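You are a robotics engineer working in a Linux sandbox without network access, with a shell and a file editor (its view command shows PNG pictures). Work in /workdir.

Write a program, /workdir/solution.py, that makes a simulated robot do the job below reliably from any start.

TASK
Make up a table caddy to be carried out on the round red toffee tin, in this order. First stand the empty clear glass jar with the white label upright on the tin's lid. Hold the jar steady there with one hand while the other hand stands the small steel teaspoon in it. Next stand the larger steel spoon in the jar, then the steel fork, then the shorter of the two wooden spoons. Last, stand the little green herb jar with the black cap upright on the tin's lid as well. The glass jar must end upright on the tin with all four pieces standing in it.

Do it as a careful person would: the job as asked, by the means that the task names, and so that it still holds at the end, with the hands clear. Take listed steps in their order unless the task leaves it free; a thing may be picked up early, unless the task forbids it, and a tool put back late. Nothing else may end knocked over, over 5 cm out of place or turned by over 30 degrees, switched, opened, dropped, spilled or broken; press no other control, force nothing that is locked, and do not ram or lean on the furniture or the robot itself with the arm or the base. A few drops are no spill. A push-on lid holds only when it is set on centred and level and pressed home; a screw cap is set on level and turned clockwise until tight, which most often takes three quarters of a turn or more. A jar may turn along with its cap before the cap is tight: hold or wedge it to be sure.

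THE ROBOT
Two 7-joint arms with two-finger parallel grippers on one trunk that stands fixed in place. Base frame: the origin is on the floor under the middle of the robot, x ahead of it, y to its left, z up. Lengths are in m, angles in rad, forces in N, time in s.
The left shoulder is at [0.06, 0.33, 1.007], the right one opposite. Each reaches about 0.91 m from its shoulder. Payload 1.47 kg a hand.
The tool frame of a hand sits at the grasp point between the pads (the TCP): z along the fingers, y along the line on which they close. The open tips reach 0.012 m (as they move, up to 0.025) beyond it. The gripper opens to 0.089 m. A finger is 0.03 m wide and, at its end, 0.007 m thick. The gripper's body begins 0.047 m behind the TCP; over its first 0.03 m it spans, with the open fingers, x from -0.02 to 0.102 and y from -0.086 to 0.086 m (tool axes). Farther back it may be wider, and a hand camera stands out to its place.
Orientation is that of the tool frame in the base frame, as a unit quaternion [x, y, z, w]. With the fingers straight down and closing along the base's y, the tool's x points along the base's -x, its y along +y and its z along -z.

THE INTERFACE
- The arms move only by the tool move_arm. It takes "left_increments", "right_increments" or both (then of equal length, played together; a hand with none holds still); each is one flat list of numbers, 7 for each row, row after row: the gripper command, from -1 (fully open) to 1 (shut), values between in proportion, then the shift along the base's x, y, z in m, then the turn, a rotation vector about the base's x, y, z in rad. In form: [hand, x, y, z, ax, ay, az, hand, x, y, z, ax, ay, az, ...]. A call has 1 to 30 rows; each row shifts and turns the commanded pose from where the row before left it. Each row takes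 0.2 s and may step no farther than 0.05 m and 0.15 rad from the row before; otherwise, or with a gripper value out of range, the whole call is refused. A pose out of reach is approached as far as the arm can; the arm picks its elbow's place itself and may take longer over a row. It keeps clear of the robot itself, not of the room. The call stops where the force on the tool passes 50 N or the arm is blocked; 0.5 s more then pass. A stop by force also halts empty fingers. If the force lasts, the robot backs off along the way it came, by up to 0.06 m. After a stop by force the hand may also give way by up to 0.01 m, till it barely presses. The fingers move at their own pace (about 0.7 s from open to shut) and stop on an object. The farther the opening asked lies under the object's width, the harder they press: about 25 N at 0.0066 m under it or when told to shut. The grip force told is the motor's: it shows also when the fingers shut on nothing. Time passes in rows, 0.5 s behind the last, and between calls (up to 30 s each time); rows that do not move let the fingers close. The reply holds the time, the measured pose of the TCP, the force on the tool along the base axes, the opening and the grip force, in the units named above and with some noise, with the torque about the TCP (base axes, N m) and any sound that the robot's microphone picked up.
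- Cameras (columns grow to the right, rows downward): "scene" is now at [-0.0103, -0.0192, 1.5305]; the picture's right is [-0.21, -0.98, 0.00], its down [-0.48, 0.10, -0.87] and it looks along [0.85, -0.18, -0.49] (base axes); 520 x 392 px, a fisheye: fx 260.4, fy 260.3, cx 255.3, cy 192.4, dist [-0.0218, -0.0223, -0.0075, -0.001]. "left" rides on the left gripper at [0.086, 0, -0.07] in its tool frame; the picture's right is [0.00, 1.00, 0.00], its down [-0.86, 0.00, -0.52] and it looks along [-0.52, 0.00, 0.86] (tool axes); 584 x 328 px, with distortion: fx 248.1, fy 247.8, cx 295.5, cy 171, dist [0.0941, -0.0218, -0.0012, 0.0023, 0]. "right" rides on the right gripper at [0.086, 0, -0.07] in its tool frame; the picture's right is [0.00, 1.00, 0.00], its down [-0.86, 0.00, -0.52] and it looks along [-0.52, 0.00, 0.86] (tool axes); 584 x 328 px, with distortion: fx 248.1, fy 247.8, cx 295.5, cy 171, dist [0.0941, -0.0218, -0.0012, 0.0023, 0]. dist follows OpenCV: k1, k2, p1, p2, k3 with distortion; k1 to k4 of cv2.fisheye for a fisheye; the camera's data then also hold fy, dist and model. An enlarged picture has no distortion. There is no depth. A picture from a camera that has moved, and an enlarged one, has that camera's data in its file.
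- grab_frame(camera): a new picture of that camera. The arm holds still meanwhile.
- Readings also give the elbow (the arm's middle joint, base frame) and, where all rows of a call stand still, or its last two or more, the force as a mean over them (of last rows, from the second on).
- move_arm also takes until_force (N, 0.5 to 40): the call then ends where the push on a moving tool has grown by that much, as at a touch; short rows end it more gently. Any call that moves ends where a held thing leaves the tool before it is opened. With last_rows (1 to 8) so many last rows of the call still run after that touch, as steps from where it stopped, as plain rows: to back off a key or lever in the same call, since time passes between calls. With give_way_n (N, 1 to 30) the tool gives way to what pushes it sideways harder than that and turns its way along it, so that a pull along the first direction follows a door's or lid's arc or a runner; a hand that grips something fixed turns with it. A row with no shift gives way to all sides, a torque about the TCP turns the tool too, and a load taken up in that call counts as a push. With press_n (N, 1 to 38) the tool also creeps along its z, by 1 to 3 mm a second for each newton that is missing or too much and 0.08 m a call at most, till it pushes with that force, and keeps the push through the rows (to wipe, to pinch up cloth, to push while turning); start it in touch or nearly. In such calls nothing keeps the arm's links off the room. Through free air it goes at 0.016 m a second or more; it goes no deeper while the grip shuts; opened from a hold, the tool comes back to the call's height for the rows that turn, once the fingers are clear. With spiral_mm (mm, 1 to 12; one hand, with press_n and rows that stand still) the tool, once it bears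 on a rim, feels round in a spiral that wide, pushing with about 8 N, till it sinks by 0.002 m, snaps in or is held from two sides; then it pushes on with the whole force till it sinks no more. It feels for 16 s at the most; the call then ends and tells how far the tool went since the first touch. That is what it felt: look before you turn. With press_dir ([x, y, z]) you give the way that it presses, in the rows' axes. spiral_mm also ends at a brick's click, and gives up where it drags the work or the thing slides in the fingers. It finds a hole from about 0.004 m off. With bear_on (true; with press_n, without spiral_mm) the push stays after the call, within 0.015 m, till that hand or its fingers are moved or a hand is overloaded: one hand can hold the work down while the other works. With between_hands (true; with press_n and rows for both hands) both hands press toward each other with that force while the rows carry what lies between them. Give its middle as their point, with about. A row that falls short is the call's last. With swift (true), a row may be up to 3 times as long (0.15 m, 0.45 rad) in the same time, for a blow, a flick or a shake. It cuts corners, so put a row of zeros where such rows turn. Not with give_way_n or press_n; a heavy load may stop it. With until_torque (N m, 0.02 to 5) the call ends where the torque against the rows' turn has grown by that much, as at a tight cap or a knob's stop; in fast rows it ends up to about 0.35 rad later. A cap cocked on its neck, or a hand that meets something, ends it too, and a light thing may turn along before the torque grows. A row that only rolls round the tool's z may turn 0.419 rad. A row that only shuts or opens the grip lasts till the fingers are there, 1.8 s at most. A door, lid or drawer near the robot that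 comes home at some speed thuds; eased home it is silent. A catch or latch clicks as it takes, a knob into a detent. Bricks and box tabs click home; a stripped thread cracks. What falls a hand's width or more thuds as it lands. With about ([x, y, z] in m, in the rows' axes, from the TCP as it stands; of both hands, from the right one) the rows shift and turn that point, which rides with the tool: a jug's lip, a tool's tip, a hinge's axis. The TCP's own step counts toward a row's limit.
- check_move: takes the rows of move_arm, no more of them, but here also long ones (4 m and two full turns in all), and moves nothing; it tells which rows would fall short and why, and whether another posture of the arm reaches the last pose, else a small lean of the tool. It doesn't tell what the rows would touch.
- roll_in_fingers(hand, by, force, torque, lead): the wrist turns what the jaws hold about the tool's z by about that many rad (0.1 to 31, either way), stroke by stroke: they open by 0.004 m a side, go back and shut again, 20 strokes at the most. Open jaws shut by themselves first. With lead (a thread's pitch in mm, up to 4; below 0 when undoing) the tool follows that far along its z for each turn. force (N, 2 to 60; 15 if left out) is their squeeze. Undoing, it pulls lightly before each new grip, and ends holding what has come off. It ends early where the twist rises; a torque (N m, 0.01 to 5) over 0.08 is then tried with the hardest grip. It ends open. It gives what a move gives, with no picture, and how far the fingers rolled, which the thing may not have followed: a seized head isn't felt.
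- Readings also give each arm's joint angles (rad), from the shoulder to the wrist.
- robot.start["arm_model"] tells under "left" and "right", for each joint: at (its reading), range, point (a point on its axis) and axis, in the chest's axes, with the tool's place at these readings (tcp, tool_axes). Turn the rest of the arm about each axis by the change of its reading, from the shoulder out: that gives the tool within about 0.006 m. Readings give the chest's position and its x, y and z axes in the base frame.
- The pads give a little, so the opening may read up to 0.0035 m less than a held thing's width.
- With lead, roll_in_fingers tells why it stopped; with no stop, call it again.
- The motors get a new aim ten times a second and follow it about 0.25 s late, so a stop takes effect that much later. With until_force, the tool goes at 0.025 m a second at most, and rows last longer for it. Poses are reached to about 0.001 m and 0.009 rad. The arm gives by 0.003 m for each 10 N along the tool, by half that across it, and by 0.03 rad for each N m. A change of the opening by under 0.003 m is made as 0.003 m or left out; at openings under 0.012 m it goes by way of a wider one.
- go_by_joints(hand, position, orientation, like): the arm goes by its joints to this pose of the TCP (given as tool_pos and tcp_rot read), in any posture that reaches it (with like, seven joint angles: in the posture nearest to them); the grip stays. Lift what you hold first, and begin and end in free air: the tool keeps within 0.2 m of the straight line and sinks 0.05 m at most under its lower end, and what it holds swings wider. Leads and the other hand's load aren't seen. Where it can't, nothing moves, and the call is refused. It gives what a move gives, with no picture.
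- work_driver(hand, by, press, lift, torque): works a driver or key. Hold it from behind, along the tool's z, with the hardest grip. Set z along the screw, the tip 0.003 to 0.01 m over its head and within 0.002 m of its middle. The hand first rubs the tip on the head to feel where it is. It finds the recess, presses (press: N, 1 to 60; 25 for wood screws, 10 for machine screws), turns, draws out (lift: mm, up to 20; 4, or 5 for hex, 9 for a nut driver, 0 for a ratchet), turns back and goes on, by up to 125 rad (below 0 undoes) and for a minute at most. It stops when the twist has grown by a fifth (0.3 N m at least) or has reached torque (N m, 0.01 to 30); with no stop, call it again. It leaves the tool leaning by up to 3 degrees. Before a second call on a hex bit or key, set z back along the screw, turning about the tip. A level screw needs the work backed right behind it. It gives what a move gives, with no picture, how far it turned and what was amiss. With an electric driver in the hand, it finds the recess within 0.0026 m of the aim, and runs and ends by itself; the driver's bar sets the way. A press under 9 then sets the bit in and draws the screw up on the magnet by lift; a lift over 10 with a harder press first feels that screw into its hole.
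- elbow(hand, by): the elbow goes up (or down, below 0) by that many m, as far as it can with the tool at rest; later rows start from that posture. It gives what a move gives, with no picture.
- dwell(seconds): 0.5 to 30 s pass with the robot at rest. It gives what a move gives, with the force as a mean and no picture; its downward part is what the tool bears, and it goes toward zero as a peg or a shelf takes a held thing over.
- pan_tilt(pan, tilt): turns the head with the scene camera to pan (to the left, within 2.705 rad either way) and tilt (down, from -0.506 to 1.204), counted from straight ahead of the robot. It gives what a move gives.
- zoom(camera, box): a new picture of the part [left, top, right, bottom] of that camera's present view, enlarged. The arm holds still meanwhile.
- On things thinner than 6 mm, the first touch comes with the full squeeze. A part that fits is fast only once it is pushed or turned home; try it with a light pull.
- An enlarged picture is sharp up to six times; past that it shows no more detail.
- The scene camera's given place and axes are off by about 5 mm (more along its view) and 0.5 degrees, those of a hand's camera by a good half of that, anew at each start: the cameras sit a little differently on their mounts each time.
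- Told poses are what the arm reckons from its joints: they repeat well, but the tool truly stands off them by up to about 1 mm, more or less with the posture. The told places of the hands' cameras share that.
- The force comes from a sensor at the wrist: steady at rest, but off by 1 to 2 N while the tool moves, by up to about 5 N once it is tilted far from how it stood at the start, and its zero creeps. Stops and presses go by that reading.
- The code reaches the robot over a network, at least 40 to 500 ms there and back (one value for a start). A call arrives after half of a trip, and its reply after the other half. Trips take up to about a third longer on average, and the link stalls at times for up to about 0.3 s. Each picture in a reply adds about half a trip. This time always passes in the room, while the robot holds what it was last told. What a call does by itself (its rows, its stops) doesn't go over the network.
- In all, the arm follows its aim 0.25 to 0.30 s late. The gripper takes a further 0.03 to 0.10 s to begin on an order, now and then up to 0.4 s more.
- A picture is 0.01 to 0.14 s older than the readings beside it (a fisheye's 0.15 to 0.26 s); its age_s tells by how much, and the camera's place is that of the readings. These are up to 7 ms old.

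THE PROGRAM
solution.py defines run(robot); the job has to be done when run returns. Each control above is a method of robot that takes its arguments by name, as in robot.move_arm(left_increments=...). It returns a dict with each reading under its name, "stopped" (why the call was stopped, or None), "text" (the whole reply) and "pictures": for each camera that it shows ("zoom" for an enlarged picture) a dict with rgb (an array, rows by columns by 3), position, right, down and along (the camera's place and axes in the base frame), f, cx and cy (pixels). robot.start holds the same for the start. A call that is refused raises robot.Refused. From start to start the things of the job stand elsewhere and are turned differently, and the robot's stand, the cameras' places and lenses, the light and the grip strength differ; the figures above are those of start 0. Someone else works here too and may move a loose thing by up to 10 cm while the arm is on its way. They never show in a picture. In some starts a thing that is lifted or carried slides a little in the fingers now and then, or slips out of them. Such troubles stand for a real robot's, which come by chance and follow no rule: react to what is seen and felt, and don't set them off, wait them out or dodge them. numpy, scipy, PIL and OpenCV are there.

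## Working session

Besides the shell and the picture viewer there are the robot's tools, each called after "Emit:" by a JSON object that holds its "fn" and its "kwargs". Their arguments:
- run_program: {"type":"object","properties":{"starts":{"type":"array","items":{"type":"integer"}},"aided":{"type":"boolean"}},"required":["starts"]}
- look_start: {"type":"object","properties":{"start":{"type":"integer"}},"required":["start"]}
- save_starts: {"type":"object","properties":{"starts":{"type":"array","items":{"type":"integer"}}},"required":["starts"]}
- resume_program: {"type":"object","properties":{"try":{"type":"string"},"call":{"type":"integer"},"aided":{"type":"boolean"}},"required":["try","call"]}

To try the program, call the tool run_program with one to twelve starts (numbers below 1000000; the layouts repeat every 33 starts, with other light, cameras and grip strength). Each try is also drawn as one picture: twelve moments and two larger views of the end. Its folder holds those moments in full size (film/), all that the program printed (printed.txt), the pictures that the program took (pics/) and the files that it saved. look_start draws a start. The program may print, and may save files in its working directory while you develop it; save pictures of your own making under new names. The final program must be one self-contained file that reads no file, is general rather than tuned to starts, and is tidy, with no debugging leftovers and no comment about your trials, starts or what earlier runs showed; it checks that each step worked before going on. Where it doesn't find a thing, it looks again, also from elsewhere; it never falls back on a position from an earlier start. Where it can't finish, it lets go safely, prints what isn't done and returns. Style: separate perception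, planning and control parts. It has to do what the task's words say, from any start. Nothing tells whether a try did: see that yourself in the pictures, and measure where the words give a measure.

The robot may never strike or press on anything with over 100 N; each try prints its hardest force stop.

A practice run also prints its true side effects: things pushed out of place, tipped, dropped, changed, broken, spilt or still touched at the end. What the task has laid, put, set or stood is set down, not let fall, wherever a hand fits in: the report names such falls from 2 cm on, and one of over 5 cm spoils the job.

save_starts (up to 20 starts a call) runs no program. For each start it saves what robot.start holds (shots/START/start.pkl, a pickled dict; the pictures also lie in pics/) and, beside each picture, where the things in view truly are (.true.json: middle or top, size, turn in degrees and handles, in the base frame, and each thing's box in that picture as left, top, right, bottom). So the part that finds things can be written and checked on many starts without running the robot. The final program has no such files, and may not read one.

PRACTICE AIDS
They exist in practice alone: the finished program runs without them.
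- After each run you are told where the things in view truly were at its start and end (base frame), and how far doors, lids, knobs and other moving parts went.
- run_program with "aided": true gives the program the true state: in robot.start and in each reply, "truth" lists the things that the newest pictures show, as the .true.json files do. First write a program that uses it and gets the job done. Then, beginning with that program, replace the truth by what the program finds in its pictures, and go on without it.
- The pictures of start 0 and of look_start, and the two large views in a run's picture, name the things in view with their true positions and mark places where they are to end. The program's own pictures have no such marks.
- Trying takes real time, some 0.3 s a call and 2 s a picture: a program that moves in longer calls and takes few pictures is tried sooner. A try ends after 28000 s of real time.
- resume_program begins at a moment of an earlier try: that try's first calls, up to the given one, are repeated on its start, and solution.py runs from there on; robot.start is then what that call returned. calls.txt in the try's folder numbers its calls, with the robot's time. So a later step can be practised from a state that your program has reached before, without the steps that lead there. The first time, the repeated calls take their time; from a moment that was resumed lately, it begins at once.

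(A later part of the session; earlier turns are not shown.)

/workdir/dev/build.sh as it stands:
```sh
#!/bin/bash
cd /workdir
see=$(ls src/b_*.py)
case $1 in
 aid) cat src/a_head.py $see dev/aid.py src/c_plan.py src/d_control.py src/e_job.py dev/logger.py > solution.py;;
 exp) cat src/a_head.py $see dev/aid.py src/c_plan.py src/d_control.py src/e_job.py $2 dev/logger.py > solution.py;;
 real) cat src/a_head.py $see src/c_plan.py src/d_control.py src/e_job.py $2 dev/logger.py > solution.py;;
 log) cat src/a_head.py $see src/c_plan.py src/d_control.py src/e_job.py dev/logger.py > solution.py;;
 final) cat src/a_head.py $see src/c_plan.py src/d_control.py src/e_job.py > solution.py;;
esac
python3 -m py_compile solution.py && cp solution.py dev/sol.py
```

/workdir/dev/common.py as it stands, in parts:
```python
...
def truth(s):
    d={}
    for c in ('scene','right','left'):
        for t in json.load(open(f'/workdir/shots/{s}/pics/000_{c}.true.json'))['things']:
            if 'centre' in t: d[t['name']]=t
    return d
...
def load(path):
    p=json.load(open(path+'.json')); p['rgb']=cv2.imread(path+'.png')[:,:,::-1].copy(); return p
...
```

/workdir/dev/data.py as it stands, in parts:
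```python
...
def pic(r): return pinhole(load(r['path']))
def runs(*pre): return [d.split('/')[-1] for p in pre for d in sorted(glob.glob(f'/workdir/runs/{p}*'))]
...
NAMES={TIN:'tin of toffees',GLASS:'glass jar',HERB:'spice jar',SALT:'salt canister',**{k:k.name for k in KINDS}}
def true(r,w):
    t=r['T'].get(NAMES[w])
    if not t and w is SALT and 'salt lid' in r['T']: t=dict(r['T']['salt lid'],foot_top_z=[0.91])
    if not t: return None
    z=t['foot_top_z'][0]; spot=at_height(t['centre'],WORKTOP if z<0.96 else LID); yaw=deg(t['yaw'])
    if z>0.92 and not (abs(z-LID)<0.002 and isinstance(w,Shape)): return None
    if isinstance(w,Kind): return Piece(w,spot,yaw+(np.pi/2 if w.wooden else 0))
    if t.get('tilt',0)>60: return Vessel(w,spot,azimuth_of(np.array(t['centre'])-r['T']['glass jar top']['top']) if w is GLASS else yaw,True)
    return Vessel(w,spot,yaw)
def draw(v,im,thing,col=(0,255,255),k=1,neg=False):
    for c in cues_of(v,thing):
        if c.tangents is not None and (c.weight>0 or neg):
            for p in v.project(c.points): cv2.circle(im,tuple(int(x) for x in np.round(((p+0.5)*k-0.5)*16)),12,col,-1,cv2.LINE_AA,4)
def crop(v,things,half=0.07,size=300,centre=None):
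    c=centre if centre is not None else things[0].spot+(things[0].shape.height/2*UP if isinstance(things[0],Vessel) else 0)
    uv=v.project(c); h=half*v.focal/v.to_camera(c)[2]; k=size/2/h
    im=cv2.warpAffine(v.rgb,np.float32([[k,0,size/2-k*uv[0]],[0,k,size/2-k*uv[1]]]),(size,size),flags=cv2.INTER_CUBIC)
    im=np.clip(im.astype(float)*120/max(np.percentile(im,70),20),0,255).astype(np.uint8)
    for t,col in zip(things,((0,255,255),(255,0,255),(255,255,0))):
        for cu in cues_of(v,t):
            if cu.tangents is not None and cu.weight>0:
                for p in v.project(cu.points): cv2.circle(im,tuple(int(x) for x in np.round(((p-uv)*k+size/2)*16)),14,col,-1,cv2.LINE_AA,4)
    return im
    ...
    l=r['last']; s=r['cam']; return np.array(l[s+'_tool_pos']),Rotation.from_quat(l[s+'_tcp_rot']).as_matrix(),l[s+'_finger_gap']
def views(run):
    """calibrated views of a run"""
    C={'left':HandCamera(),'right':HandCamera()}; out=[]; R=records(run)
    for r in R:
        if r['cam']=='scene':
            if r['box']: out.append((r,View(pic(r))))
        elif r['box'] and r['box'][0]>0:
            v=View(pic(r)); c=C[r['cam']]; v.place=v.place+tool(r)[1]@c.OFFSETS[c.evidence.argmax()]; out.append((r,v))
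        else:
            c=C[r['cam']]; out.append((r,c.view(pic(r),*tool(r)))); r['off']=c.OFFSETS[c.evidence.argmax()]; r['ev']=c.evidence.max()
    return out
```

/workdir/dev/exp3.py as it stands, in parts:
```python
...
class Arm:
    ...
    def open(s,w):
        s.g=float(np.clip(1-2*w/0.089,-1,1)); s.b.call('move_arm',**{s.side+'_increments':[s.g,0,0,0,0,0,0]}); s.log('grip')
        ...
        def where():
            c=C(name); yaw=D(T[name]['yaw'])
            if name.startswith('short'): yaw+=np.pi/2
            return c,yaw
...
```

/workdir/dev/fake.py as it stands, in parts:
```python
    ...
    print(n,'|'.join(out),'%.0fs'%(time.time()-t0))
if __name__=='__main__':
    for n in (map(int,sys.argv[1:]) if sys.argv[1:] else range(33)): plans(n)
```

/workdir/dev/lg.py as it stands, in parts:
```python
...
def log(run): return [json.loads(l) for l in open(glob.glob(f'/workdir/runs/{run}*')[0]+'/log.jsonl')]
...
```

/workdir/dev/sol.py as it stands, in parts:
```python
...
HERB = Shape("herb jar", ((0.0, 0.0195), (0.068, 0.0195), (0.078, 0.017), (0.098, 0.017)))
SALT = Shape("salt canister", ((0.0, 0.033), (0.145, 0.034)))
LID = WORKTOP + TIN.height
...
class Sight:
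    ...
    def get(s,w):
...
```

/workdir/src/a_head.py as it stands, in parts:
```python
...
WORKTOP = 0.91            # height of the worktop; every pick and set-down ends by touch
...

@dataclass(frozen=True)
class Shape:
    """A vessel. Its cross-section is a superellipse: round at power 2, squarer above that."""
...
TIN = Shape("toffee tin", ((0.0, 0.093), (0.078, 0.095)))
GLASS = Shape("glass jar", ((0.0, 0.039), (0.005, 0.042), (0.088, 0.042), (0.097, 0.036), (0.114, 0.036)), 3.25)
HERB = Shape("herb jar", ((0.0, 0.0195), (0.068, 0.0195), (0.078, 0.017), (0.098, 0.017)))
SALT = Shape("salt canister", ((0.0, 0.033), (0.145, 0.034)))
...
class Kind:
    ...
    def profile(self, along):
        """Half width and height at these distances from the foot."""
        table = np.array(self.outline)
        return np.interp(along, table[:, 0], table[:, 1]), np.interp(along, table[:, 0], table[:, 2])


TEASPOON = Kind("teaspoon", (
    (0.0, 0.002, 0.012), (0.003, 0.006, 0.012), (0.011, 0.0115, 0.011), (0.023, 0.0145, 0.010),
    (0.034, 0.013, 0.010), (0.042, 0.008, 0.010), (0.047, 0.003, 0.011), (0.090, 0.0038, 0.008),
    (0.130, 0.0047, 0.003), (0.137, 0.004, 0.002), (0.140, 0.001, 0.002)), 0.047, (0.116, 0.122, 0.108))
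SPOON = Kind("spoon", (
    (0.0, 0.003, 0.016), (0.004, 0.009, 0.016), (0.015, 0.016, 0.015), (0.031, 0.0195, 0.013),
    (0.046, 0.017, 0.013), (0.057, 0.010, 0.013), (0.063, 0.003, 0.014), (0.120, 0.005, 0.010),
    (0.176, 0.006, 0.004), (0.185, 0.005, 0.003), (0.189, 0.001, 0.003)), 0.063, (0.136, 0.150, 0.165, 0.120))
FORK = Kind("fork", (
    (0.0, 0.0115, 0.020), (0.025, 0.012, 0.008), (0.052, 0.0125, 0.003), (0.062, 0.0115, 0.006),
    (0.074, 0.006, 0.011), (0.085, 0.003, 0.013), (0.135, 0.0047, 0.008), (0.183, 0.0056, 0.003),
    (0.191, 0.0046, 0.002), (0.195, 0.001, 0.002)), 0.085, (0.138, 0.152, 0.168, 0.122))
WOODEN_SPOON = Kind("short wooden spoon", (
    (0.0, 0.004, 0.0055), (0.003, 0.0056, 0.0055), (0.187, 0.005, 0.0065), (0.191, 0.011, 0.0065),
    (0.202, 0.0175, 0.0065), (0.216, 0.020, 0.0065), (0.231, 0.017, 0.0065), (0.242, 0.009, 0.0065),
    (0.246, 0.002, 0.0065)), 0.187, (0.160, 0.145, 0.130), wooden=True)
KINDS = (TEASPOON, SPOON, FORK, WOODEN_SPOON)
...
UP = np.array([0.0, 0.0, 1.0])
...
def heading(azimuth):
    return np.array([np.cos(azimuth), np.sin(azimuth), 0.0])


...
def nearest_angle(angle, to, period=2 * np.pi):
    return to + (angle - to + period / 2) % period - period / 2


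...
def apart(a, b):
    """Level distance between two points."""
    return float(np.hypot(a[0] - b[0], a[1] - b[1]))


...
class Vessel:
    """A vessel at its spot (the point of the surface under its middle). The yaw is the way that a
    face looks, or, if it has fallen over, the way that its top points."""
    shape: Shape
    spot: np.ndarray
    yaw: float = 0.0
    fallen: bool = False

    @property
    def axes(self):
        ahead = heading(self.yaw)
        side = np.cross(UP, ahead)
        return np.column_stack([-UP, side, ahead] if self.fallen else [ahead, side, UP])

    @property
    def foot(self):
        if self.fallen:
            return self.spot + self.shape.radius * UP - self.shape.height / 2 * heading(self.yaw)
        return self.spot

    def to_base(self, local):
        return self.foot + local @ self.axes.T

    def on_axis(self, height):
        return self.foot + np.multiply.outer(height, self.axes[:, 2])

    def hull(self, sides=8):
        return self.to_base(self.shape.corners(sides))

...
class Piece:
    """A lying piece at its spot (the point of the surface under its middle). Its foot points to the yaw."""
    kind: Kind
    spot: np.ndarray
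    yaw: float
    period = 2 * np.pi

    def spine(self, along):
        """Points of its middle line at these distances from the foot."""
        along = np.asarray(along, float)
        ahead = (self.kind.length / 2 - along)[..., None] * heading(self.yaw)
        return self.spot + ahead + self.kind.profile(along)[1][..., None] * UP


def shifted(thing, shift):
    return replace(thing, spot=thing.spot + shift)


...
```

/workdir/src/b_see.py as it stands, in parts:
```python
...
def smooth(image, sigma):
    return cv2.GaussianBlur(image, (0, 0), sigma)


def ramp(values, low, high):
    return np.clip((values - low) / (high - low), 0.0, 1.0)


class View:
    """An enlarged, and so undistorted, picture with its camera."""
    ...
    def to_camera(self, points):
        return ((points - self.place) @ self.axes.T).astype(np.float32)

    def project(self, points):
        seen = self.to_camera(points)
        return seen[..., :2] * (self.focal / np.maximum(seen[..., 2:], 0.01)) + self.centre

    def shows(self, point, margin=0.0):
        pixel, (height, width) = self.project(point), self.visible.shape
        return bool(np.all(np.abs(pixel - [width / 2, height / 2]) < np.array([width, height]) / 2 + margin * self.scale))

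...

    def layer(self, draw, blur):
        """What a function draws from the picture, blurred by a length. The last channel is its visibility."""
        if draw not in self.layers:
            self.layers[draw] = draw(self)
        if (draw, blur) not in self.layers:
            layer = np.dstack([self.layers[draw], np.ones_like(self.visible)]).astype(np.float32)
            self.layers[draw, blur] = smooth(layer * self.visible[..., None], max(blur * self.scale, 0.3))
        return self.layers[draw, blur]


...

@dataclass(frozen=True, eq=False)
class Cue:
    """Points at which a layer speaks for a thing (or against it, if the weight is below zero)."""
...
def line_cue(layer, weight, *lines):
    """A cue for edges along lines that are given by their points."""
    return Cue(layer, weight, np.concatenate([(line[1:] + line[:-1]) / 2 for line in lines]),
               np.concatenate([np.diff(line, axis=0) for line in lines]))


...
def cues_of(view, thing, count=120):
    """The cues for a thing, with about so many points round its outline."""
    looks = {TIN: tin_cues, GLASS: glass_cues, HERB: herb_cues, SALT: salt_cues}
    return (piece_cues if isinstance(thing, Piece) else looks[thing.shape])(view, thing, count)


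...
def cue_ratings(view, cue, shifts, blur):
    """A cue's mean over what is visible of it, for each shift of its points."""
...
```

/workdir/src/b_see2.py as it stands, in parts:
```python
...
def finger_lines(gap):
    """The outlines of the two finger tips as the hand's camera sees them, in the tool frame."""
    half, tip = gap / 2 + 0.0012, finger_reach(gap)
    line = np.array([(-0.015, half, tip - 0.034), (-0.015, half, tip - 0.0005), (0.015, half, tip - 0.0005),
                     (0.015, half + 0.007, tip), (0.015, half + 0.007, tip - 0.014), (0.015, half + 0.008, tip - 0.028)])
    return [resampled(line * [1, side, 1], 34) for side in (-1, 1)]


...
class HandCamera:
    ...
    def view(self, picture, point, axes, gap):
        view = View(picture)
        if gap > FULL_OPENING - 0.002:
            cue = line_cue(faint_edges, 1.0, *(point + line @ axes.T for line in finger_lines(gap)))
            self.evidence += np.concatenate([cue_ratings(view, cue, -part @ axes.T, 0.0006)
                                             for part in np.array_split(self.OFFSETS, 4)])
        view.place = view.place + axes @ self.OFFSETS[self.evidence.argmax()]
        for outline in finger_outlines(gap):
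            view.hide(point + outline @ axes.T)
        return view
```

View /workdir/dev/v.png

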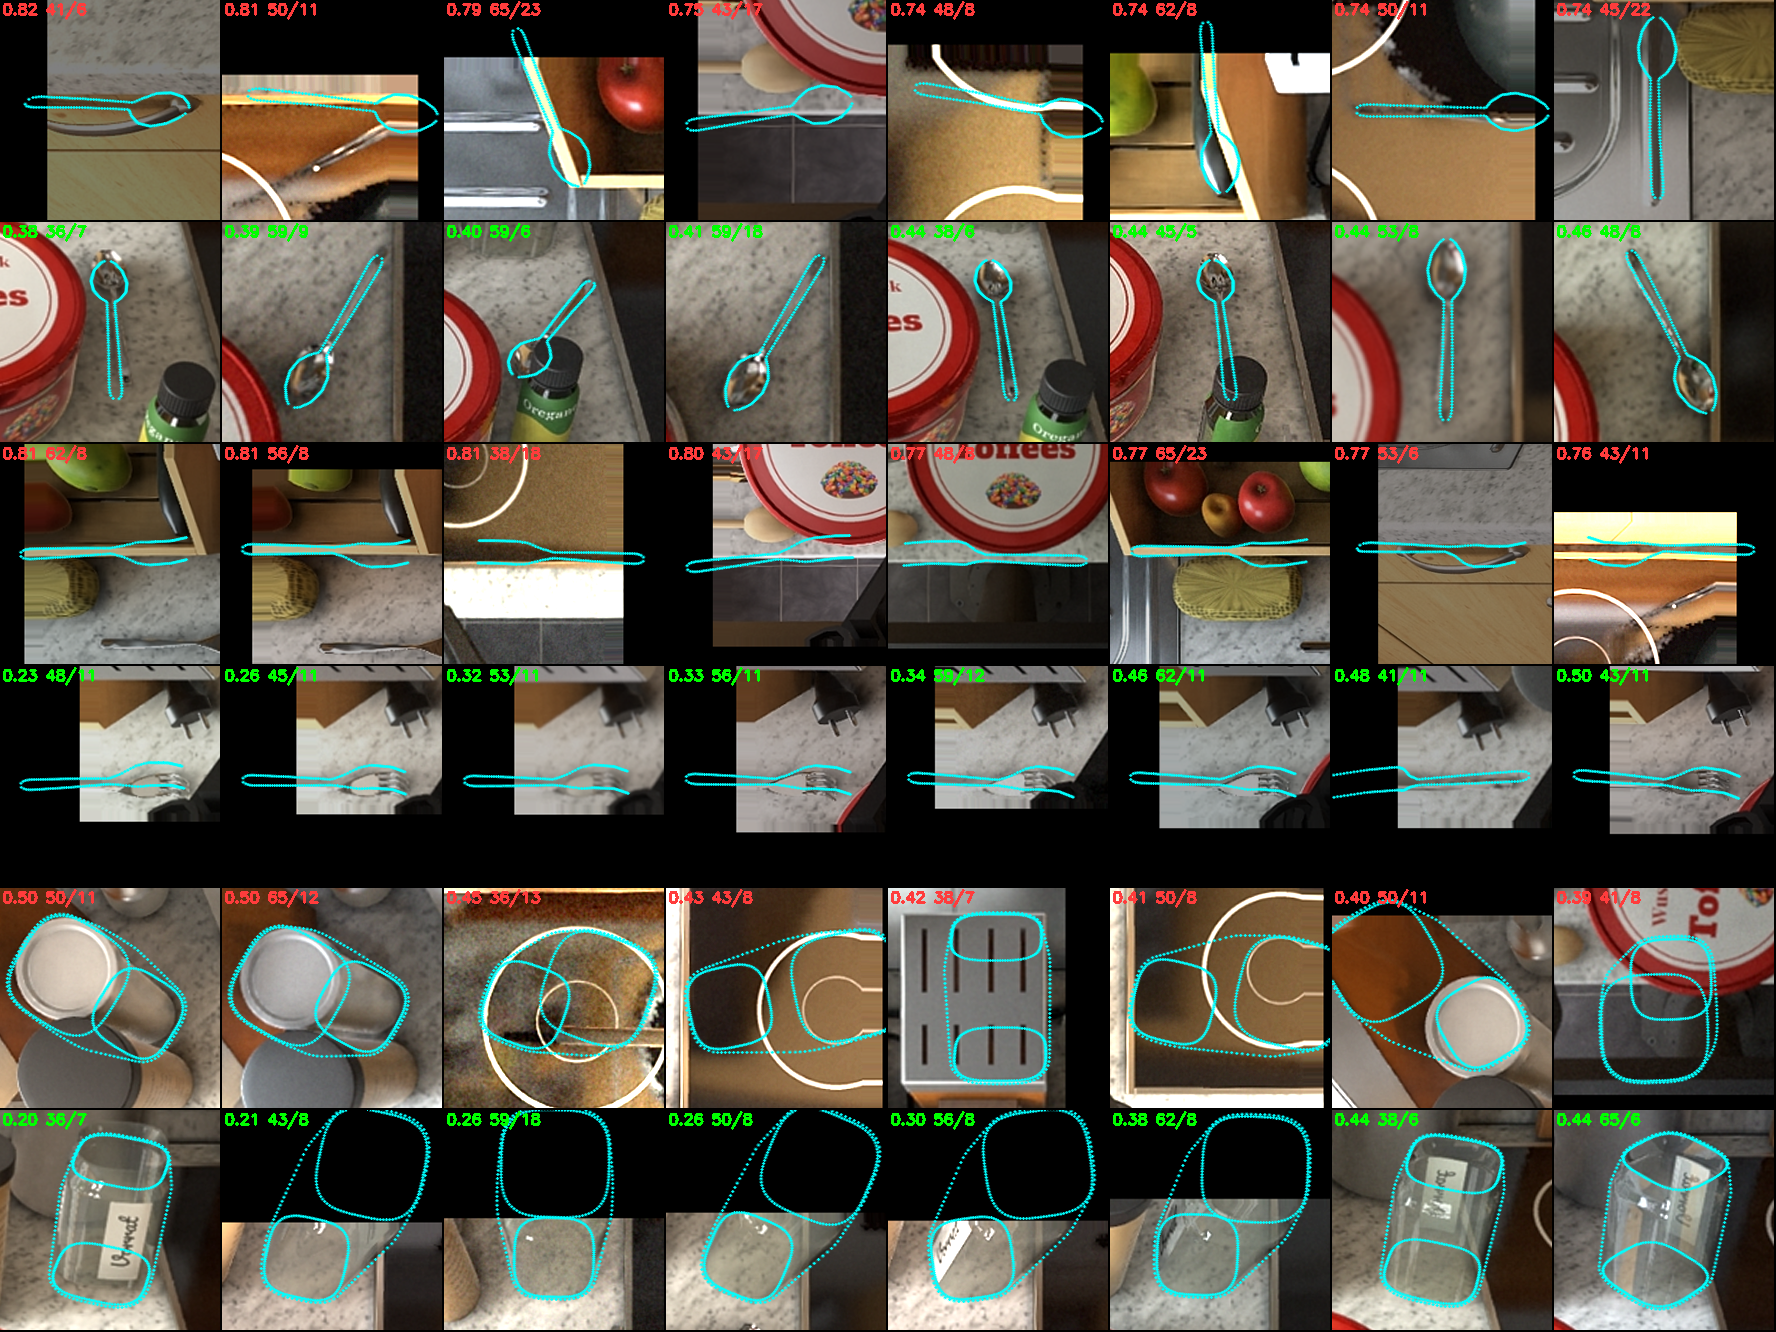

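```bash
cd /workdir; python3 - <<'E'
s=open('/workdir/src/b_see.py').read()
a=s.index('    def layer(self, draw, blur):')
s=s[:a]+'''    def drawn(self, draw):
        """What a function draws from the picture."""
        if draw not in self.layers:
            self.layers[draw] = draw(self)
        return self.layers[draw]

    def layer(self, draw, blur):
        """The same where it is visible, blurred by a length, with the visibility as a last channel."""
        if (draw, blur) not in self.layers:
            layer = np.dstack([self.drawn(draw), np.ones_like(self.visible)]).astype(np.float32)
            self.layers[draw, blur] = smooth(layer * self.visible[..., None], max(blur * self.scale, 0.3))
        return self.layers[draw, blur]


def structure(view):
    """The local direction of edges as a doubled angle, in which a step up counts like a step down, and their strength."""
    across, down = (cv2.Scharr(view.colour, -1, *order) / 32 for order in ((1, 0), (0, 1)))
    return smooth(np.dstack([part.mean(2) for part in (down ** 2 - across ** 2, -2 * across * down, down ** 2 + across ** 2)]), 0.8)


def edges(view, least=0.06):
    tensor = view.drawn(structure)
    return tensor[..., :2] / (tensor[..., 2:] + least ** 2)


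def faint_edges(view):
    return edges(view, 0.025)


def busy(view):
    strength = view.drawn(structure)[..., 2]
    return strength / (strength + 0.1 ** 2)


def red(view):
    r, g, b = cv2.split(view.colour)
    return ramp(r - np.maximum(g, b), 0.1, 1.0) * ramp(g - b, 0.6, 0.3)


def green(view):
    r, g, b = cv2.split(view.colour)
    return ramp(g - b, 0.15, 0.45) * ramp(g - r, -0.2, -0.05)


def tan(view):
    r, g, b = cv2.split(view.colour)
    return ramp(r - b, 0.15, 0.45) * ramp(r - g, 0.6, 0.45) * ramp(r - g, 0.02, 0.1)


def coloured(view):
    return ramp(np.ptp(view.colour, axis=2), 0.15, 0.45)


def dark(view):
    return ramp(view.colour.max(2), -0.4, -0.9)


def tinted(view):
    """Glass gives what lies behind it a slight cast of green."""
    tint = smooth(view.colour @ np.float32([-0.35, 1.0, -0.65]), 1.5)
    return ramp(tint, -0.03, 0.07) * (1 - view.drawn(coloured))


def surface(view):
    """The picture without the things that are narrower than a few fingers."""
    return np.log(cv2.medianBlur(view.rgb, min(int(0.03 * view.scale), 60) * 2 + 1).astype(np.float32) + 20)


def odd(view):
    """How far a pixel's colour is from that of the surface round it."""
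    change = np.log(smooth(view.rgb.astype(np.float32), 0.7) + 20) - view.drawn(surface)
    return ramp(np.abs(change).max(2) + np.ptp(change, axis=2), 0.1, 0.5)


def border(view):
    """Where two surfaces meet."""
    window = np.ones((int(0.008 * view.scale) * 2 + 1,) * 2, np.uint8)
    return ramp(cv2.morphologyEx(view.drawn(surface), cv2.MORPH_GRADIENT, window).max(2), 0.1, 0.5)


# ======================================================================================
# Perception: how the things look
# ======================================================================================


def resampled(line, count, measure=None):
    """Points at even steps along a line, by its own length or by that of its picture."""
    run = np.r_[0.0, np.cumsum(np.linalg.norm(np.diff(line if measure is None else measure, axis=0), axis=1))]
    return np.column_stack([np.interp(np.linspace(0.0, run[-1], count), run, part) for part in line.T])


def segments(*lines):
    """The steps of lines, each as its two ends."""
    return np.concatenate([np.stack([line[:-1], line[1:]], 1) for line in lines])


@lru_cache(maxsize=None)
def cutlery_parts(kind, count):
    def lines(start, end, points, share=1.0, margin=0.0):
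        along = np.linspace(start, end, points)
        half, height = kind.profile(along)
        return [np.column_stack([kind.length / 2 - along, side * (share * half + margin), height]) for side in (-1, 1)]

    head, handle = [(0.0, kind.neck), (kind.neck, kind.length)][::-1 if kind.wooden else 1]
    return {"handle": segments(*lines(*handle, count // 4, 0.4)), "handle edge": segments(*lines(*handle, count // 4)),
            "head": segments(*lines(*head, count // 5, 0.6)), "head edge": segments(*lines(*head, count // 4)),
            "beyond": segments(*lines(-0.02, -0.005, count // 10), *lines(kind.length + 0.005, kind.length + 0.02, count // 10)),
            "by the handle": segments(*lines(*handle, count // 5, margin=0.007)),
            "by the head": segments(*lines(*head, count // 5, margin=0.006))}


@lru_cache(maxsize=None)
def vessel_parts(shape, count):
    def ring(height, share):
        return segments(shape.wall(height, np.linspace(0.0, 2 * np.pi, count)) * [share, share, 1.0])

    return {"rim": ring(shape.height, 0.99), "band": ring(shape.height, 0.9), "band edge": ring(shape.height, 0.79),
            "top": ring(shape.height, 0.66), "foot": ring(0.003, 0.95)}


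def parts_of(view, thing, count):
    """The lines, on and round a thing, along which it is looked for, with about so many steps round it."""
    if isinstance(thing, Piece):
        return {name: thing.to_base(part) for name, part in cutlery_parts(thing.kind, count).items()}
    wall = thing.hull(48)
    pixels = view.project(wall)
    corners = cv2.convexHull(pixels, returnPoints=False)[:, 0]
    corners = np.r_[corners, corners[0]]
    outline = resampled(wall[corners], count, pixels[corners])
    outward = np.cross(np.gradient(outline, axis=0), outline - view.place)
    outward /= np.linalg.norm(outward, axis=1, keepdims=True)
    axis = thing.on_axis(np.linspace(0.05, 0.6, 5) * thing.shape.height)
    beside = np.cross(thing.axes[:, 2], axis[2] - view.place)
    beside *= thing.shape.radius / max(np.linalg.norm(beside), 1e-9)
    return {**{name: thing.to_base(part) for name, part in vessel_parts(thing.shape, count).items()},
            **{name: segments(outline + out * outward)
               for name, out in (("inside", -0.007), ("outline", 0.0), ("just outside", 0.003), ("outside", 0.008))},
            "body": segments(*(axis + share * beside for share in (-0.75, -0.25, 0.25, 0.75)))}


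# A cue is a part, a layer, a weight, and the layer's level there that speaks neither for nor against the thing.
STEEL_CUES = (("handle edge", edges, 4, 0.3), ("head edge", edges, 4, 0.3), ("head", odd, 4, 0.5), ("handle", border, -6, 0.3),
              ("by the handle", busy, -8, 0.3), ("by the head", odd, -4, 0.4), ("by the handle", coloured, -4, 0.3), ("beyond", edges, -2, 0.1))
CUES = {
    TIN: (("band", red, 12, 0.5), ("top", red, -6, 0.3), ("band edge", edges, 4, 0.3), ("outline", edges, 4, 0.3)),
    GLASS: (("outline", faint_edges, 12, 0.4), ("just outside", faint_edges, -8, 0.1), ("rim", faint_edges, 7, 0.3), ("foot", faint_edges, 3, 0.1),
            ("inside", tinted, 4, 0.5), ("outside", tinted, -4, 0.4)),
    HERB: (("body", green, 8, 0.3), ("outside", green, -10, 0.1), ("top", dark, 4, 0.7), ("top", green, -4, 0.1), ("outline", edges, 8, 0.3),
           ("just outside", edges, -4, 0.1), ("rim", edges, 3, 0.2)),
    SALT: (("body", tan, 8, 0.5), ("outside", tan, -8, 0.2), ("top", tan, -6, 0.2), ("outline", edges, 10, 0.3), ("rim", edges, 6, 0.4)),
    TEASPOON: STEEL_CUES, SPOON: STEEL_CUES, FORK: STEEL_CUES,
    WOODEN_SPOON: (("handle edge", edges, 4, 0.3), ("head edge", edges, 4, 0.3), ("head", tan, 6, 0.5), ("handle", tan, 6, 0.5),
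                   ("by the handle", tan, -6, 0.2), ("by the head", tan, -6, 0.2)),
}

# ======================================================================================
# Perception: finding the things
# ======================================================================================


def means_along(view, steps, layer, shifts, blur):
    """A layer's mean along the steps of a line (for edges: of those that run its way), and how much
    of the line is visible, for each shift of it."""
    ends, moves = view.to_camera(steps), (shifts @ view.axes.T).astype(np.float32)
    points = ends.mean(1)
    zoom = np.float32(view.focal) / np.maximum(points[:, 2] + moves[:, 2:], 0.01)
    columns, rows = ((points[:, i] + moves[:, i:i + 1]) * zoom + view.centre[i] for i in (0, 1))
    samples = cv2.remap(view.layer(layer, blur), columns, rows, cv2.INTER_LINEAR)
    factors = np.zeros((*samples.shape[1:], 2), np.float32)
    factors[:, 0, 0] = factors[:, -1, 1] = 1.0
    if samples.shape[2] == 3:
        run = np.diff(ends[..., :2] / np.maximum(ends[..., 2:], 0.01), axis=1)[:, 0]
        angle = 2 * np.arctan2(run[:, 1], run[:, 0])
        factors[:, 0, 0], factors[:, 1, 0] = np.cos(angle), np.sin(angle)
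    return (samples.reshape(len(shifts), -1) @ factors.reshape(-1, 2)).T / len(steps)


def ratings(view, thing, shifts, blur, count):
    """How much the picture speaks for the thing, for each shift of it. What is hidden counts for nothing."""
    parts, total = parts_of(view, thing, count), 0.0
    for part, layer, weight, level in CUES[thing.what]:
        mean, visible = means_along(view, parts[part], layer, shifts, blur)
        total = total + weight * (mean - level * visible)
    return total


@lru_cache(maxsize=None)
def level_grid(reach, step):
    offsets = np.arange(-round(reach / step), round(reach / step) + 1) * step
    return np.array([(x, y, 0.0) for x in offsets for y in offsets])


def best_fit(view, things, shifts, blur, count=120):
    """Of these things, each moved by any of the shifts, the one that fits best, with its rating."""
    table = np.array([ratings(view, thing, shifts, blur, count) for thing in things])
    which, shift = np.unravel_index(table.argmax(), table.shape)
    return float(table[which, shift]), shifted(things[which], shifts[shift])


def refined(view, thing, reach=0.006):
    """The best fit near a thing's place and yaw, with its rating."""
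    turns = np.linspace(-1.0, 1.0, 7) if thing.period else np.zeros(1)
    swing = 0.1 if isinstance(thing, Piece) else 0.25
    for step, blur, share in ((0.002, 0.0012, 1.0), (0.001, 0.0006, 0.4), (0.0004, 0.0006, 0.15)):
        turned = [replace(thing, yaw=thing.yaw + turn) for turn in swing * share * turns]
        rating, thing = best_fit(view, turned, level_grid(reach, step), blur)
        reach = 2 * step
    return rating, thing


def sightings(view, examples, anchors, count=6):
    """The best fits of the examples, turned any way, in the squares round the anchors."""
    shifts, rough = level_grid(0.06, 0.006), []
    for example, anchor in product(examples, anchors):
        if view.shows(anchor, 0.02):
            step = 0.13 if isinstance(example, Piece) else 0.26
            yaws = np.arange(0.0, max(example.period - step / 2, 0.01), step)
            rough.append(best_fit(view, [replace(example, spot=anchor, yaw=yaw) for yaw in yaws], shifts, 0.002, 30))
    rough.sort(key=lambda entry: -entry[0])
    return sorted((refined(view, thing) for _, thing in rough[:count]), key=lambda entry: -entry[0])
'''
open('/workdir/src/b_see.py','w').write(s)
s=open('/workdir/src/b_see2.py').read()
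s=s.replace('''            cue = line_cue(faint_edges, 1.0, *(point + line @ axes.T for line in finger_lines(gap)))
            self.evidence += np.concatenate([cue_ratings(view, cue, -part @ axes.T, 0.0006)
''','''            steps = point + segments(*finger_lines(gap)) @ axes.T
            self.evidence += np.concatenate([means_along(view, steps, faint_edges, -part @ axes.T, 0.0006)[0]
''')
open('/workdir/src/b_see2.py','w').write(s)
s=open('/workdir/src/a_head.py').read()
s=s.replace('''    period = 2 * np.pi

    def spine''','''    period = 2 * np.pi

    @property
    def what(self):
        return self.kind

    def to_base(self, local):
        return self.spot + local @ np.array([heading(self.yaw), heading(self.yaw + np.pi / 2), UP])

    def spine''')
s=s.replace('''    fallen: bool = False

    @property
    def axes(self):
        ahead = heading(self.yaw)
        side = np.cross(UP, ahead)
''','''    fallen: bool = False

    @property
    def what(self):
        return self.shape

    @property
    def axes(self):
        ahead, side = heading(self.yaw), heading(self.yaw + np.pi / 2)
''')
s=s.replace("@dataclass(frozen=True)\nclass Shape","@dataclass(frozen=True, eq=False)\nclass Shape").replace("@dataclass(frozen=True)\nclass Kind","@dataclass(frozen=True, eq=False)\nclass Kind")
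open('/workdir/src/a_head.py','w').write(s)
s=open('/workdir/dev/data.py').read()
a=s.index('def draw('); b=s.index('def crop(')
s=s[:a]+s[b:]
s=s.replace('''        for cu in cues_of(v,t):
            if cu.tangents is not None and cu.weight>0:
                for p in v.project(cu.points): cv2''','''        for nm,pt in parts_of(v,t,60).items():
            if nm in ('outline','rim','handle edge','head edge'):
                for p in v.project(pt[:,0]): cv2''')
s=s.replace('''def views(run):
    """calibrated views of a run"""
''','''def views(run):
    """calibrated views of a run (cached)"""
    f=f'/tmp/views/{run}.pkl'; os.makedirs('/tmp/views',exist_ok=True)
    if not os.path.exists(f):
        V=views0(run); head=None
        for r,v in V:
            if r['cam']=='scene' and head is None:
                t=true(r,TIN); g=sightings(v,[t],[t.spot],1)[0][1]; a,b=[(x.spot+0.078*UP-v.place)/np.linalg.norm(x.spot+0.078*UP-v.place) for x in (g,t)]
                head=Rotation.from_rotvec(np.cross(a,b)).as_matrix()
            if r['cam']=='scene': v.axes=v.axes@head.T
            elif not r['box']: v.visible[:,:4]=v.visible[:,-6:]=v.visible[:3]=v.visible[-3:]=0
        pickle.dump([(r,v.place,v.axes,v.visible.astype(bool)) for r,v in V],open(f,'wb'))
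    out=[]
    for r,p,A,vis in pickle.load(open(f,'rb')):
        v=View(pic(r)); v.place,v.axes,v.visible=p,A,vis.astype(np.float32); out.append((r,v))
    return out
def views0(run):
''')
s=s.replace("    z=t['foot_top_z'][0]; spot","    z=t['foot_top_z'][0]; spot")
s=s.replace('''    t=r['T'].get(NAMES[w])
''','''    t=r['T'].get(NAMES[w])
    if not t and w is SALT and 'salt lid' not in r['T']: t=dict(centre=np.array(truth(int(r['run'].split('start')[1])%33)['short wooden spoon']['centre'])+[0.288,-0.262,0],foot_top_z=[0.91],yaw=0)
''')
open('/workdir/dev/data.py','w').write(s)
E
dev/build.sh aid; cd dev; cat > cand.py <<'E'
"""global search in the survey-like views; adds the candidates to a pool"""
import os; os.environ['OMP_NUM_THREADS']='1'; os.environ['OPENBLAS_NUM_THREADS']='1'
from data import *
import time,multiprocessing as mp
cv2.setNumThreads(1)
ANCH=[np.array([x,y,WORKTOP]) for x in np.arange(0.35,0.85,0.12) for y in np.arange(-0.48,0.5,0.12)]
Z=np.zeros((1,3)); W={v:k for k,v in NAMES.items()}
def same(t,f,tol=0.012):
    if t is None or apart(t.spot,f.spot)>tol: return False
    return abs(nearest_angle(f.yaw-t.yaw,0))<0.2 if isinstance(t,Piece) else t.fallen==f.fallen
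def pick(run):
    V=views(run)
    if run.startswith('011'): return [V[i] for i in (0,1,2,4,7,9)]
    S=[(r,v) for r,v in V if 'survey' in r['fn']]
    return S[:2]+[x for x in S[2:] if x[0]['box'][0]>190][1::2][:2]
def hide(r,v,w):
    t=true(r,w)
    if t is not None and w in (TIN,HERB,SALT) and v.shows(t.spot,0.1): v.hide(t.hull(24))
def share(v,t): return float(means_along(v,np.concatenate([p for n,p in parts_of(v,t,60).items() if n in('outline','handle edge','head edge')]),busy,Z,0.0006)[1][0])
def job(a):
    run,whats=a; out=[]
    for r,v in pick(run):
        for w in (TIN,HERB,SALT,GLASS,*KINDS):
            t=true(r,w)
            if NAMES[w] in whats or whats==['all']:
                t0=time.time(); ex=Piece(w,Z[0],0) if isinstance(w,Kind) else Vessel(w,Z[0])
                C=sightings(v,[ex],ANCH); dt=time.time()-t0; shown=t is not None and v.shows(t.spot) and t.spot[2]<0.95 and not getattr(t,'fallen',0) and share(v,t)>0.75
                if shown and not any(same(t,f) for q,f in C): C.append(refined(v,t,0.004)+('missed',))
                out.append(dict(run=run,n=r['n'],cam=r['cam'],what=NAMES[w],shown=shown,dt=dt,C=[dict(q=c[0],ok=same(t,c[1]),missed=len(c)>2,spot=c[1].spot,yaw=c[1].yaw,on=[NAMES[o] for o in NAMES if true(r,o) is not None and apart(true(r,o).spot,c[1].spot)<0.05]) for c in C]))
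            hide(r,v,w)
    return out
def report(O):
    for w in NAMES.values():
        for cam in ('scene','hand'):
            L=[o for o in O if o['what']==w and (o['cam']=='scene')==(cam=='scene')]
            if not L: continue
            P=sorted(max([c['q'] for c in o['C'] if c['ok']],default=-9) for o in L if o['shown']); F=sorted([(c['q'],np.round(c['spot'][:2],2).tolist(),c['on']) for o in L for c in o['C'] if not c['ok'] and not c['on']],key=lambda e:-e[0])
            G=sorted([(c['q'],c['on'][0]) for o in L for c in o['C'] if not c['ok'] and c['on'] and w not in c['on']],key=lambda e:-e[0])
            print(w[:8].ljust(8),cam[0],'n%d miss%d t%.1f'%(len(P),sum(c['missed'] for o in L for c in o['C']),np.mean([o['dt'] for o in L])),'T',np.round(P[:4],1),'med %.1f'%np.median(P),'| F',*['%.1f@%s'%(f[0],f[1]) for f in F[:3]],*['%.1f:%s'%(g[0],g[1][:5]) for g in G[:2]])
if __name__=='__main__':
    with mp.Pool(2) as p: O=sum(p.map(job,[(r,sys.argv[2:]) for r in runs('011','010')],1),[])
    pickle.dump(O,open(sys.argv[1],'wb')); report(O)
E
rm -rf /tmp/views; time python3 cand.py /tmp/p1.pkl all
```

```text
tin of t s n21 miss0 t0.1 T [8.3 8.7 8.7 9. ] med 11.4 | F 0.4@[0.4, 0.17] 0.4@[0.4, 0.17] 0.4@[0.36, 0.17] -0.6:short -0.7:spice
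tin of t h n25 miss0 t0.1 T [7.9 8.9 9.1 9.2] med 12.3 | F 1.2@[0.33, 0.02] 1.1@[0.28, -0.05] 1.1@[0.28, -0.05] 0.5:spice 0.3:salt 
glass ja s n15 miss15 t0.6 T [1.  1.2 1.5 1.9] med 3.0 | F 2.2@[0.76, -0.01] 2.1@[0.76, -0.01] 1.9@[0.71, -0.01] 1.0:salt  0.9:salt 
glass ja h n12 miss0 t0.5 T [3.7 4.6 5.5 5.6] med 6.1 | F 2.5@[0.53, -0.02] 2.4@[0.43, -0.04] 2.4@[0.77, -0.34] 2.0:tin o 1.6:short
spice ja s n21 miss0 t0.1 T [8.  8.  8.4 8.5] med 10.0 | F 4.9@[0.79, 0.29] 4.9@[0.79, 0.29] 4.6@[0.79, 0.29] 0.7:salt  0.6:salt 
spice ja h n14 miss0 t0.1 T [4.3 5.1 5.6 5.6] med 6.1 | F 4.6@[0.65, 0.33] 4.6@[0.65, 0.33] 4.1@[0.64, 0.32] 1.7:teasp 1.7:teasp
salt can s n17 miss0 t0.1 T [6.3 6.3 6.5 6.6] med 7.2 | F 2.7@[0.65, 0.0] 2.7@[0.65, 0.0] 2.6@[0.6, 0.1]
salt can h n11 miss3 t0.1 T [1.  1.4 1.9 2.2] med 3.3 | F 4.1@[0.65, -0.33] 3.3@[0.7, -0.38] 3.3@[0.69, -0.38] 1.0:tin o 0.5:tin o
teaspoon s n18 miss15 t1.3 T [2.  3.6 4.1 4.1] med 5.0 | F 8.2@[0.49, 0.55] 7.4@[0.54, 0.5] 7.1@[0.43, 0.29] 7.8:fork 7.7:fork
teaspoon h n35 miss9 t1.2 T [4.4 4.5 4.7 4.8] med 6.3 | F 7.8@[0.69, 0.16] 7.8@[0.68, 0.23] 7.7@[0.7, 0.17] 9.6:fork 9.0:fork
spoon    s n15 miss4 t1.2 T [5.9 6.3 6.4 6.8] med 7.5 | F 7.7@[0.65, 0.54] 7.3@[0.54, 0.51] 7.1@[0.52, 0.44] 8.8:short 8.8:short
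spoon    h n25 miss0 t1.2 T [7.3 7.4 8.1 8.3] med 9.3 | F 6.7@[0.68, 0.16] 6.6@[0.43, 0.5] 6.6@[0.47, 0.45] 8.3:fork 7.7:fork
fork     s n15 miss3 t1.2 T [6.2 6.5 6.5 6.6] med 7.6 | F 8.3@[0.49, 0.54] 7.7@[0.6, 0.52] 7.3@[0.87, 0.16] 8.4:short 7.6:short
fork     h n24 miss0 t1.2 T [7.8 8.1 9.2 9.3] med 9.8 | F 9.2@[0.65, 0.2] 9.0@[0.68, 0.16] 8.0@[0.51, 0.45] 8.9:spoon 8.6:spoon
short wo s n15 miss0 t0.9 T [4.6 6.1 6.7 6.9] med 7.4 | F 4.7@[0.89, 0.15] 4.7@[0.84, 0.15] 4.6@[0.89, 0.15] 1.2:salt  1.2:salt 
short wo h n12 miss0 t0.9 T [4.7 4.7 6.9 7. ] med 7.8 | F 4.4@[0.39, 0.01] 4.4@[0.39, 0.06] 4.4@[0.39, 0.06] 2.5:spice 2.2:teasp
real	4m7.873s
user	7m47.454s
sys	0m3.579s
```

```bash
cd /workdir/dev; cat > train.py <<'E'
"""fit cue weights: train.py GROUP NCUES pools..."""
from cand import *
from scipy.optimize import minimize
LAY=[edges,faint_edges,busy,odd,border,coloured,tan,dark,green,tinted,red]
GROUPS={'steel':(TEASPOON,SPOON,FORK),'wood':(WOODEN_SPOON,),'glass':(GLASS,),'herb':(HERB,),'salt':(SALT,)}
def keys(g):
    if g in('steel','wood'): return [(p,l) for p in cutlery_parts(SPOON,120) for l in LAY[:7] if not(p.endswith('edge') and l in LAY[3:])]
    L={'glass':[edges,faint_edges,busy,tinted,coloured,border,odd],'herb':[edges,faint_edges,busy,green,dark,coloured,tan,odd],'salt':[edges,faint_edges,busy,tan,dark,coloured,green]}[g]
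    return [(p,l) for p in ('rim','top','foot','inside','outline','just outside','outside','body') for l in L if not(p=='foot' and g!='glass')]
def feats(v,t,K):
    P=parts_of(v,t,120); return np.array([means_along(v,P[p],l,Z,0.0006)[:,0] for p,l in K])
def mk(w,c): return Piece(w,c['spot'],c['yaw']) if isinstance(w,Kind) else Vessel(w,c['spot'],c['yaw'],c.get('fallen',False))
def collect(a):
    run,g,O=a; K=keys(g); out=[]; rng=np.random.default_rng(0)
    for r,v in views(run):
        if r['cam']=='scene' and 'survey' not in r['fn']: continue
        if not run.startswith('011') and r['cam']=='scene' and not any(o['n']==r['n'] for o in O) and r['n']%3: continue
        for w in (TIN,HERB,SALT,GLASS,*KINDS):
            if w in GROUPS[g]:
                t=true(r,w); rows=[]
                busyjar=w is GLASS and t is not None and t.spot[2]>0.95 and true(r,TEASPOON) is None
                if t is not None and v.shows(t.spot) and share(v,t)>0.7 and not busyjar and not (w is SALT and r['cam']!='scene') and NAMES[w] in r['seen']|{'salt canister'}:
                    f=refined(v,t,0.003)[1]; f=f if same(t,f,0.007) else t; rows.append((f,1))
                    if isinstance(w,Kind):
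                        h=heading(t.yaw)
                        rows+=[(shifted(f,s*0.015*h),0) for s in(-1,1)]+[(refined(v,replace(f,yaw=f.yaw+np.pi))[1],0)]
                        for k in GROUPS[g]:
                            if k is not w:
                                for s in(-1,1): rows.append((refined(v,Piece(k,f.spot+s*h*(w.length-k.length)/2,f.yaw))[1],0))
                    else: rows+=[(shifted(f,0.009*heading(rng.uniform(0,7))),0) for s in(-1,1)]
                for o in O:
                    if o['n']==r['n'] and o['what']==NAMES[w] and not (w is SALT and r['cam']!='scene'): rows+=[(mk(w,c),0) for c in o['C'] if not same(t,mk(w,c),0.02)]
                out+=[(run,r['n'],r['cam'],NAMES[w],y,feats(v,f,K),f.spot) for f,y in rows]
            hide(r,v,w)
    return out
def fit(X,V,y,lam=0.02):
    A=np.column_stack([X,V]); sw=np.where(y>0,1.0,0.6)
    def L(w):
        z=A@w; s=2*y-1; m=np.logaddexp(0,-s*z+1.0); p=1/(1+np.exp(np.clip(s*z-1.0,-50,50))); r=np.r_[w[:-1],0.1*w[-1]]
        return (sw*m).sum()+lam*r@r,-(A*(sw*s*p)[:,None]).sum(0)+2*lam*np.r_[w[:-1],0.01*w[-1]]
    o=minimize(L,np.zeros(A.shape[1]),jac=True,method='L-BFGS-B'); return o.x,o.fun
if __name__=='__main__':
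    g,n=sys.argv[1],int(sys.argv[2]); O=sum([pickle.load(open(f,'rb')) for f in sys.argv[3:]],[]); K=keys(g)
    with mp.Pool(2) as p: D=sum(p.map(collect,[(r,g,[o for o in O if o['run']==r]) for r in runs(*os.environ.get('RUNS','011,010,007_start19,007_start4').split(','))],1),[])
    pickle.dump((D,[(p,l.__name__) for p,l in K]),open(f'/tmp/D_{g}.pkl','wb'))
    y=np.array([d[4] for d in D]); F=np.array([d[5] for d in D]); M,Vis=F[...,0],F[...,1]
    mt=M[y>0].sum(0)/Vis[y>0].sum(0); mf=M[y==0].sum(0)/Vis[y==0].sum(0); lev=(mt+mf)/2; X=M-lev*Vis; V=Vis.mean(1); S=[]; lam=float(os.environ.get('LAM',0.05))
    for i in range(n):
        c=min((fit(X[:,S+[k]],V,y,lam)[1],k) for k in range(len(K)) if k not in S); S.append(c[1]); print('%s/%s %.0f'%(K[c[1]][0],K[c[1]][1].__name__,c[0]),end='; ')
    w,_=fit(X[:,S],V,y,lam); lv=lev[S]-w[-1]*np.sign(w[:-1])/np.abs(w[:-1]).sum(); z=(M[:,S]-lv*Vis[:,S])@w[:-1]
    print('\n'+', '.join('("%s", %s, %.0f, %.2f)'%(K[k][0],K[k][1].__name__,a,b) for k,a,b in zip(S,w,lv)))
    print('pos',y.sum(),np.sort(z[y>0])[:8].round(1),np.median(z[y>0]).round(1),'neg',(y==0).sum(),np.sort(z[y==0])[::-1][:10].round(1))
    for i in np.argsort(np.where(y>0,z,99))[:3].tolist()+np.argsort(np.where(y>0,99,-z))[:3].tolist(): print(' ',D[i][:5],D[i][6].round(2),z[i].round(1))
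E
time python3 train.py steel 13 /tmp/p1.pkl
```

```text
head edge/edges 1183; beyond/busy 1050; handle/busy 925; head/busy 865; head/edges 823; by the head/busy 733; by the head/faint_edges 680; by the head/border 650; handle/faint_edges 629; by the handle/busy 611; beyond/faint_edges 595; head edge/busy 582; head edge/faint_edges 570; 
("head edge", edges, -2, 0.34), ("beyond", busy, -9, 0.19), ("handle", busy, -2, 0.50), ("head", busy, 14, 0.57), ("head", edges, -8, 0.28), ("by the head", busy, -25, 0.19), ("by the head", faint_edges, 10, 0.23), ("by the head", border, 6, 0.17), ("handle", faint_edges, 7, 0.62), ("by the handle", busy, 10, 0.17), ("beyond", faint_edges, -4, -0.01), ("head edge", busy, 9, 0.52), ("head edge", faint_edges, 9, 0.47)
pos 306 [-7.5 -6.6 -6.3 -6.1 -4.6 -4.3 -4.2 -4.2] 2.0 neg 3492 [3.4 1.6 1.5 1.5 1.1 0.9 0.9 0.9 0.8 0.6]
  ('010_start3', 12, 'right', 'fork', 1) [0.52 0.2  0.91] -7.5
  ('007_start4', 47, 'right', 'teaspoon', 1) [ 0.53 -0.19  0.91] -6.6
  ('010_start3', 6, 'scene', 'fork', 1) [0.52 0.2  0.91] -6.3
  ('011_start36', 19, 'right', 'teaspoon', 0) [0.48 0.18 0.91] 3.4
  ('011_start48', 8, 'right', 'fork', 0) [0.47 0.12 0.91] 1.6
  ('010_start11', 22, 'right', 'spoon', 0) [0.46 0.14 0.91] 1.5
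real	0m43.667s
user	1m11.346s
sys	0m4.049s
```

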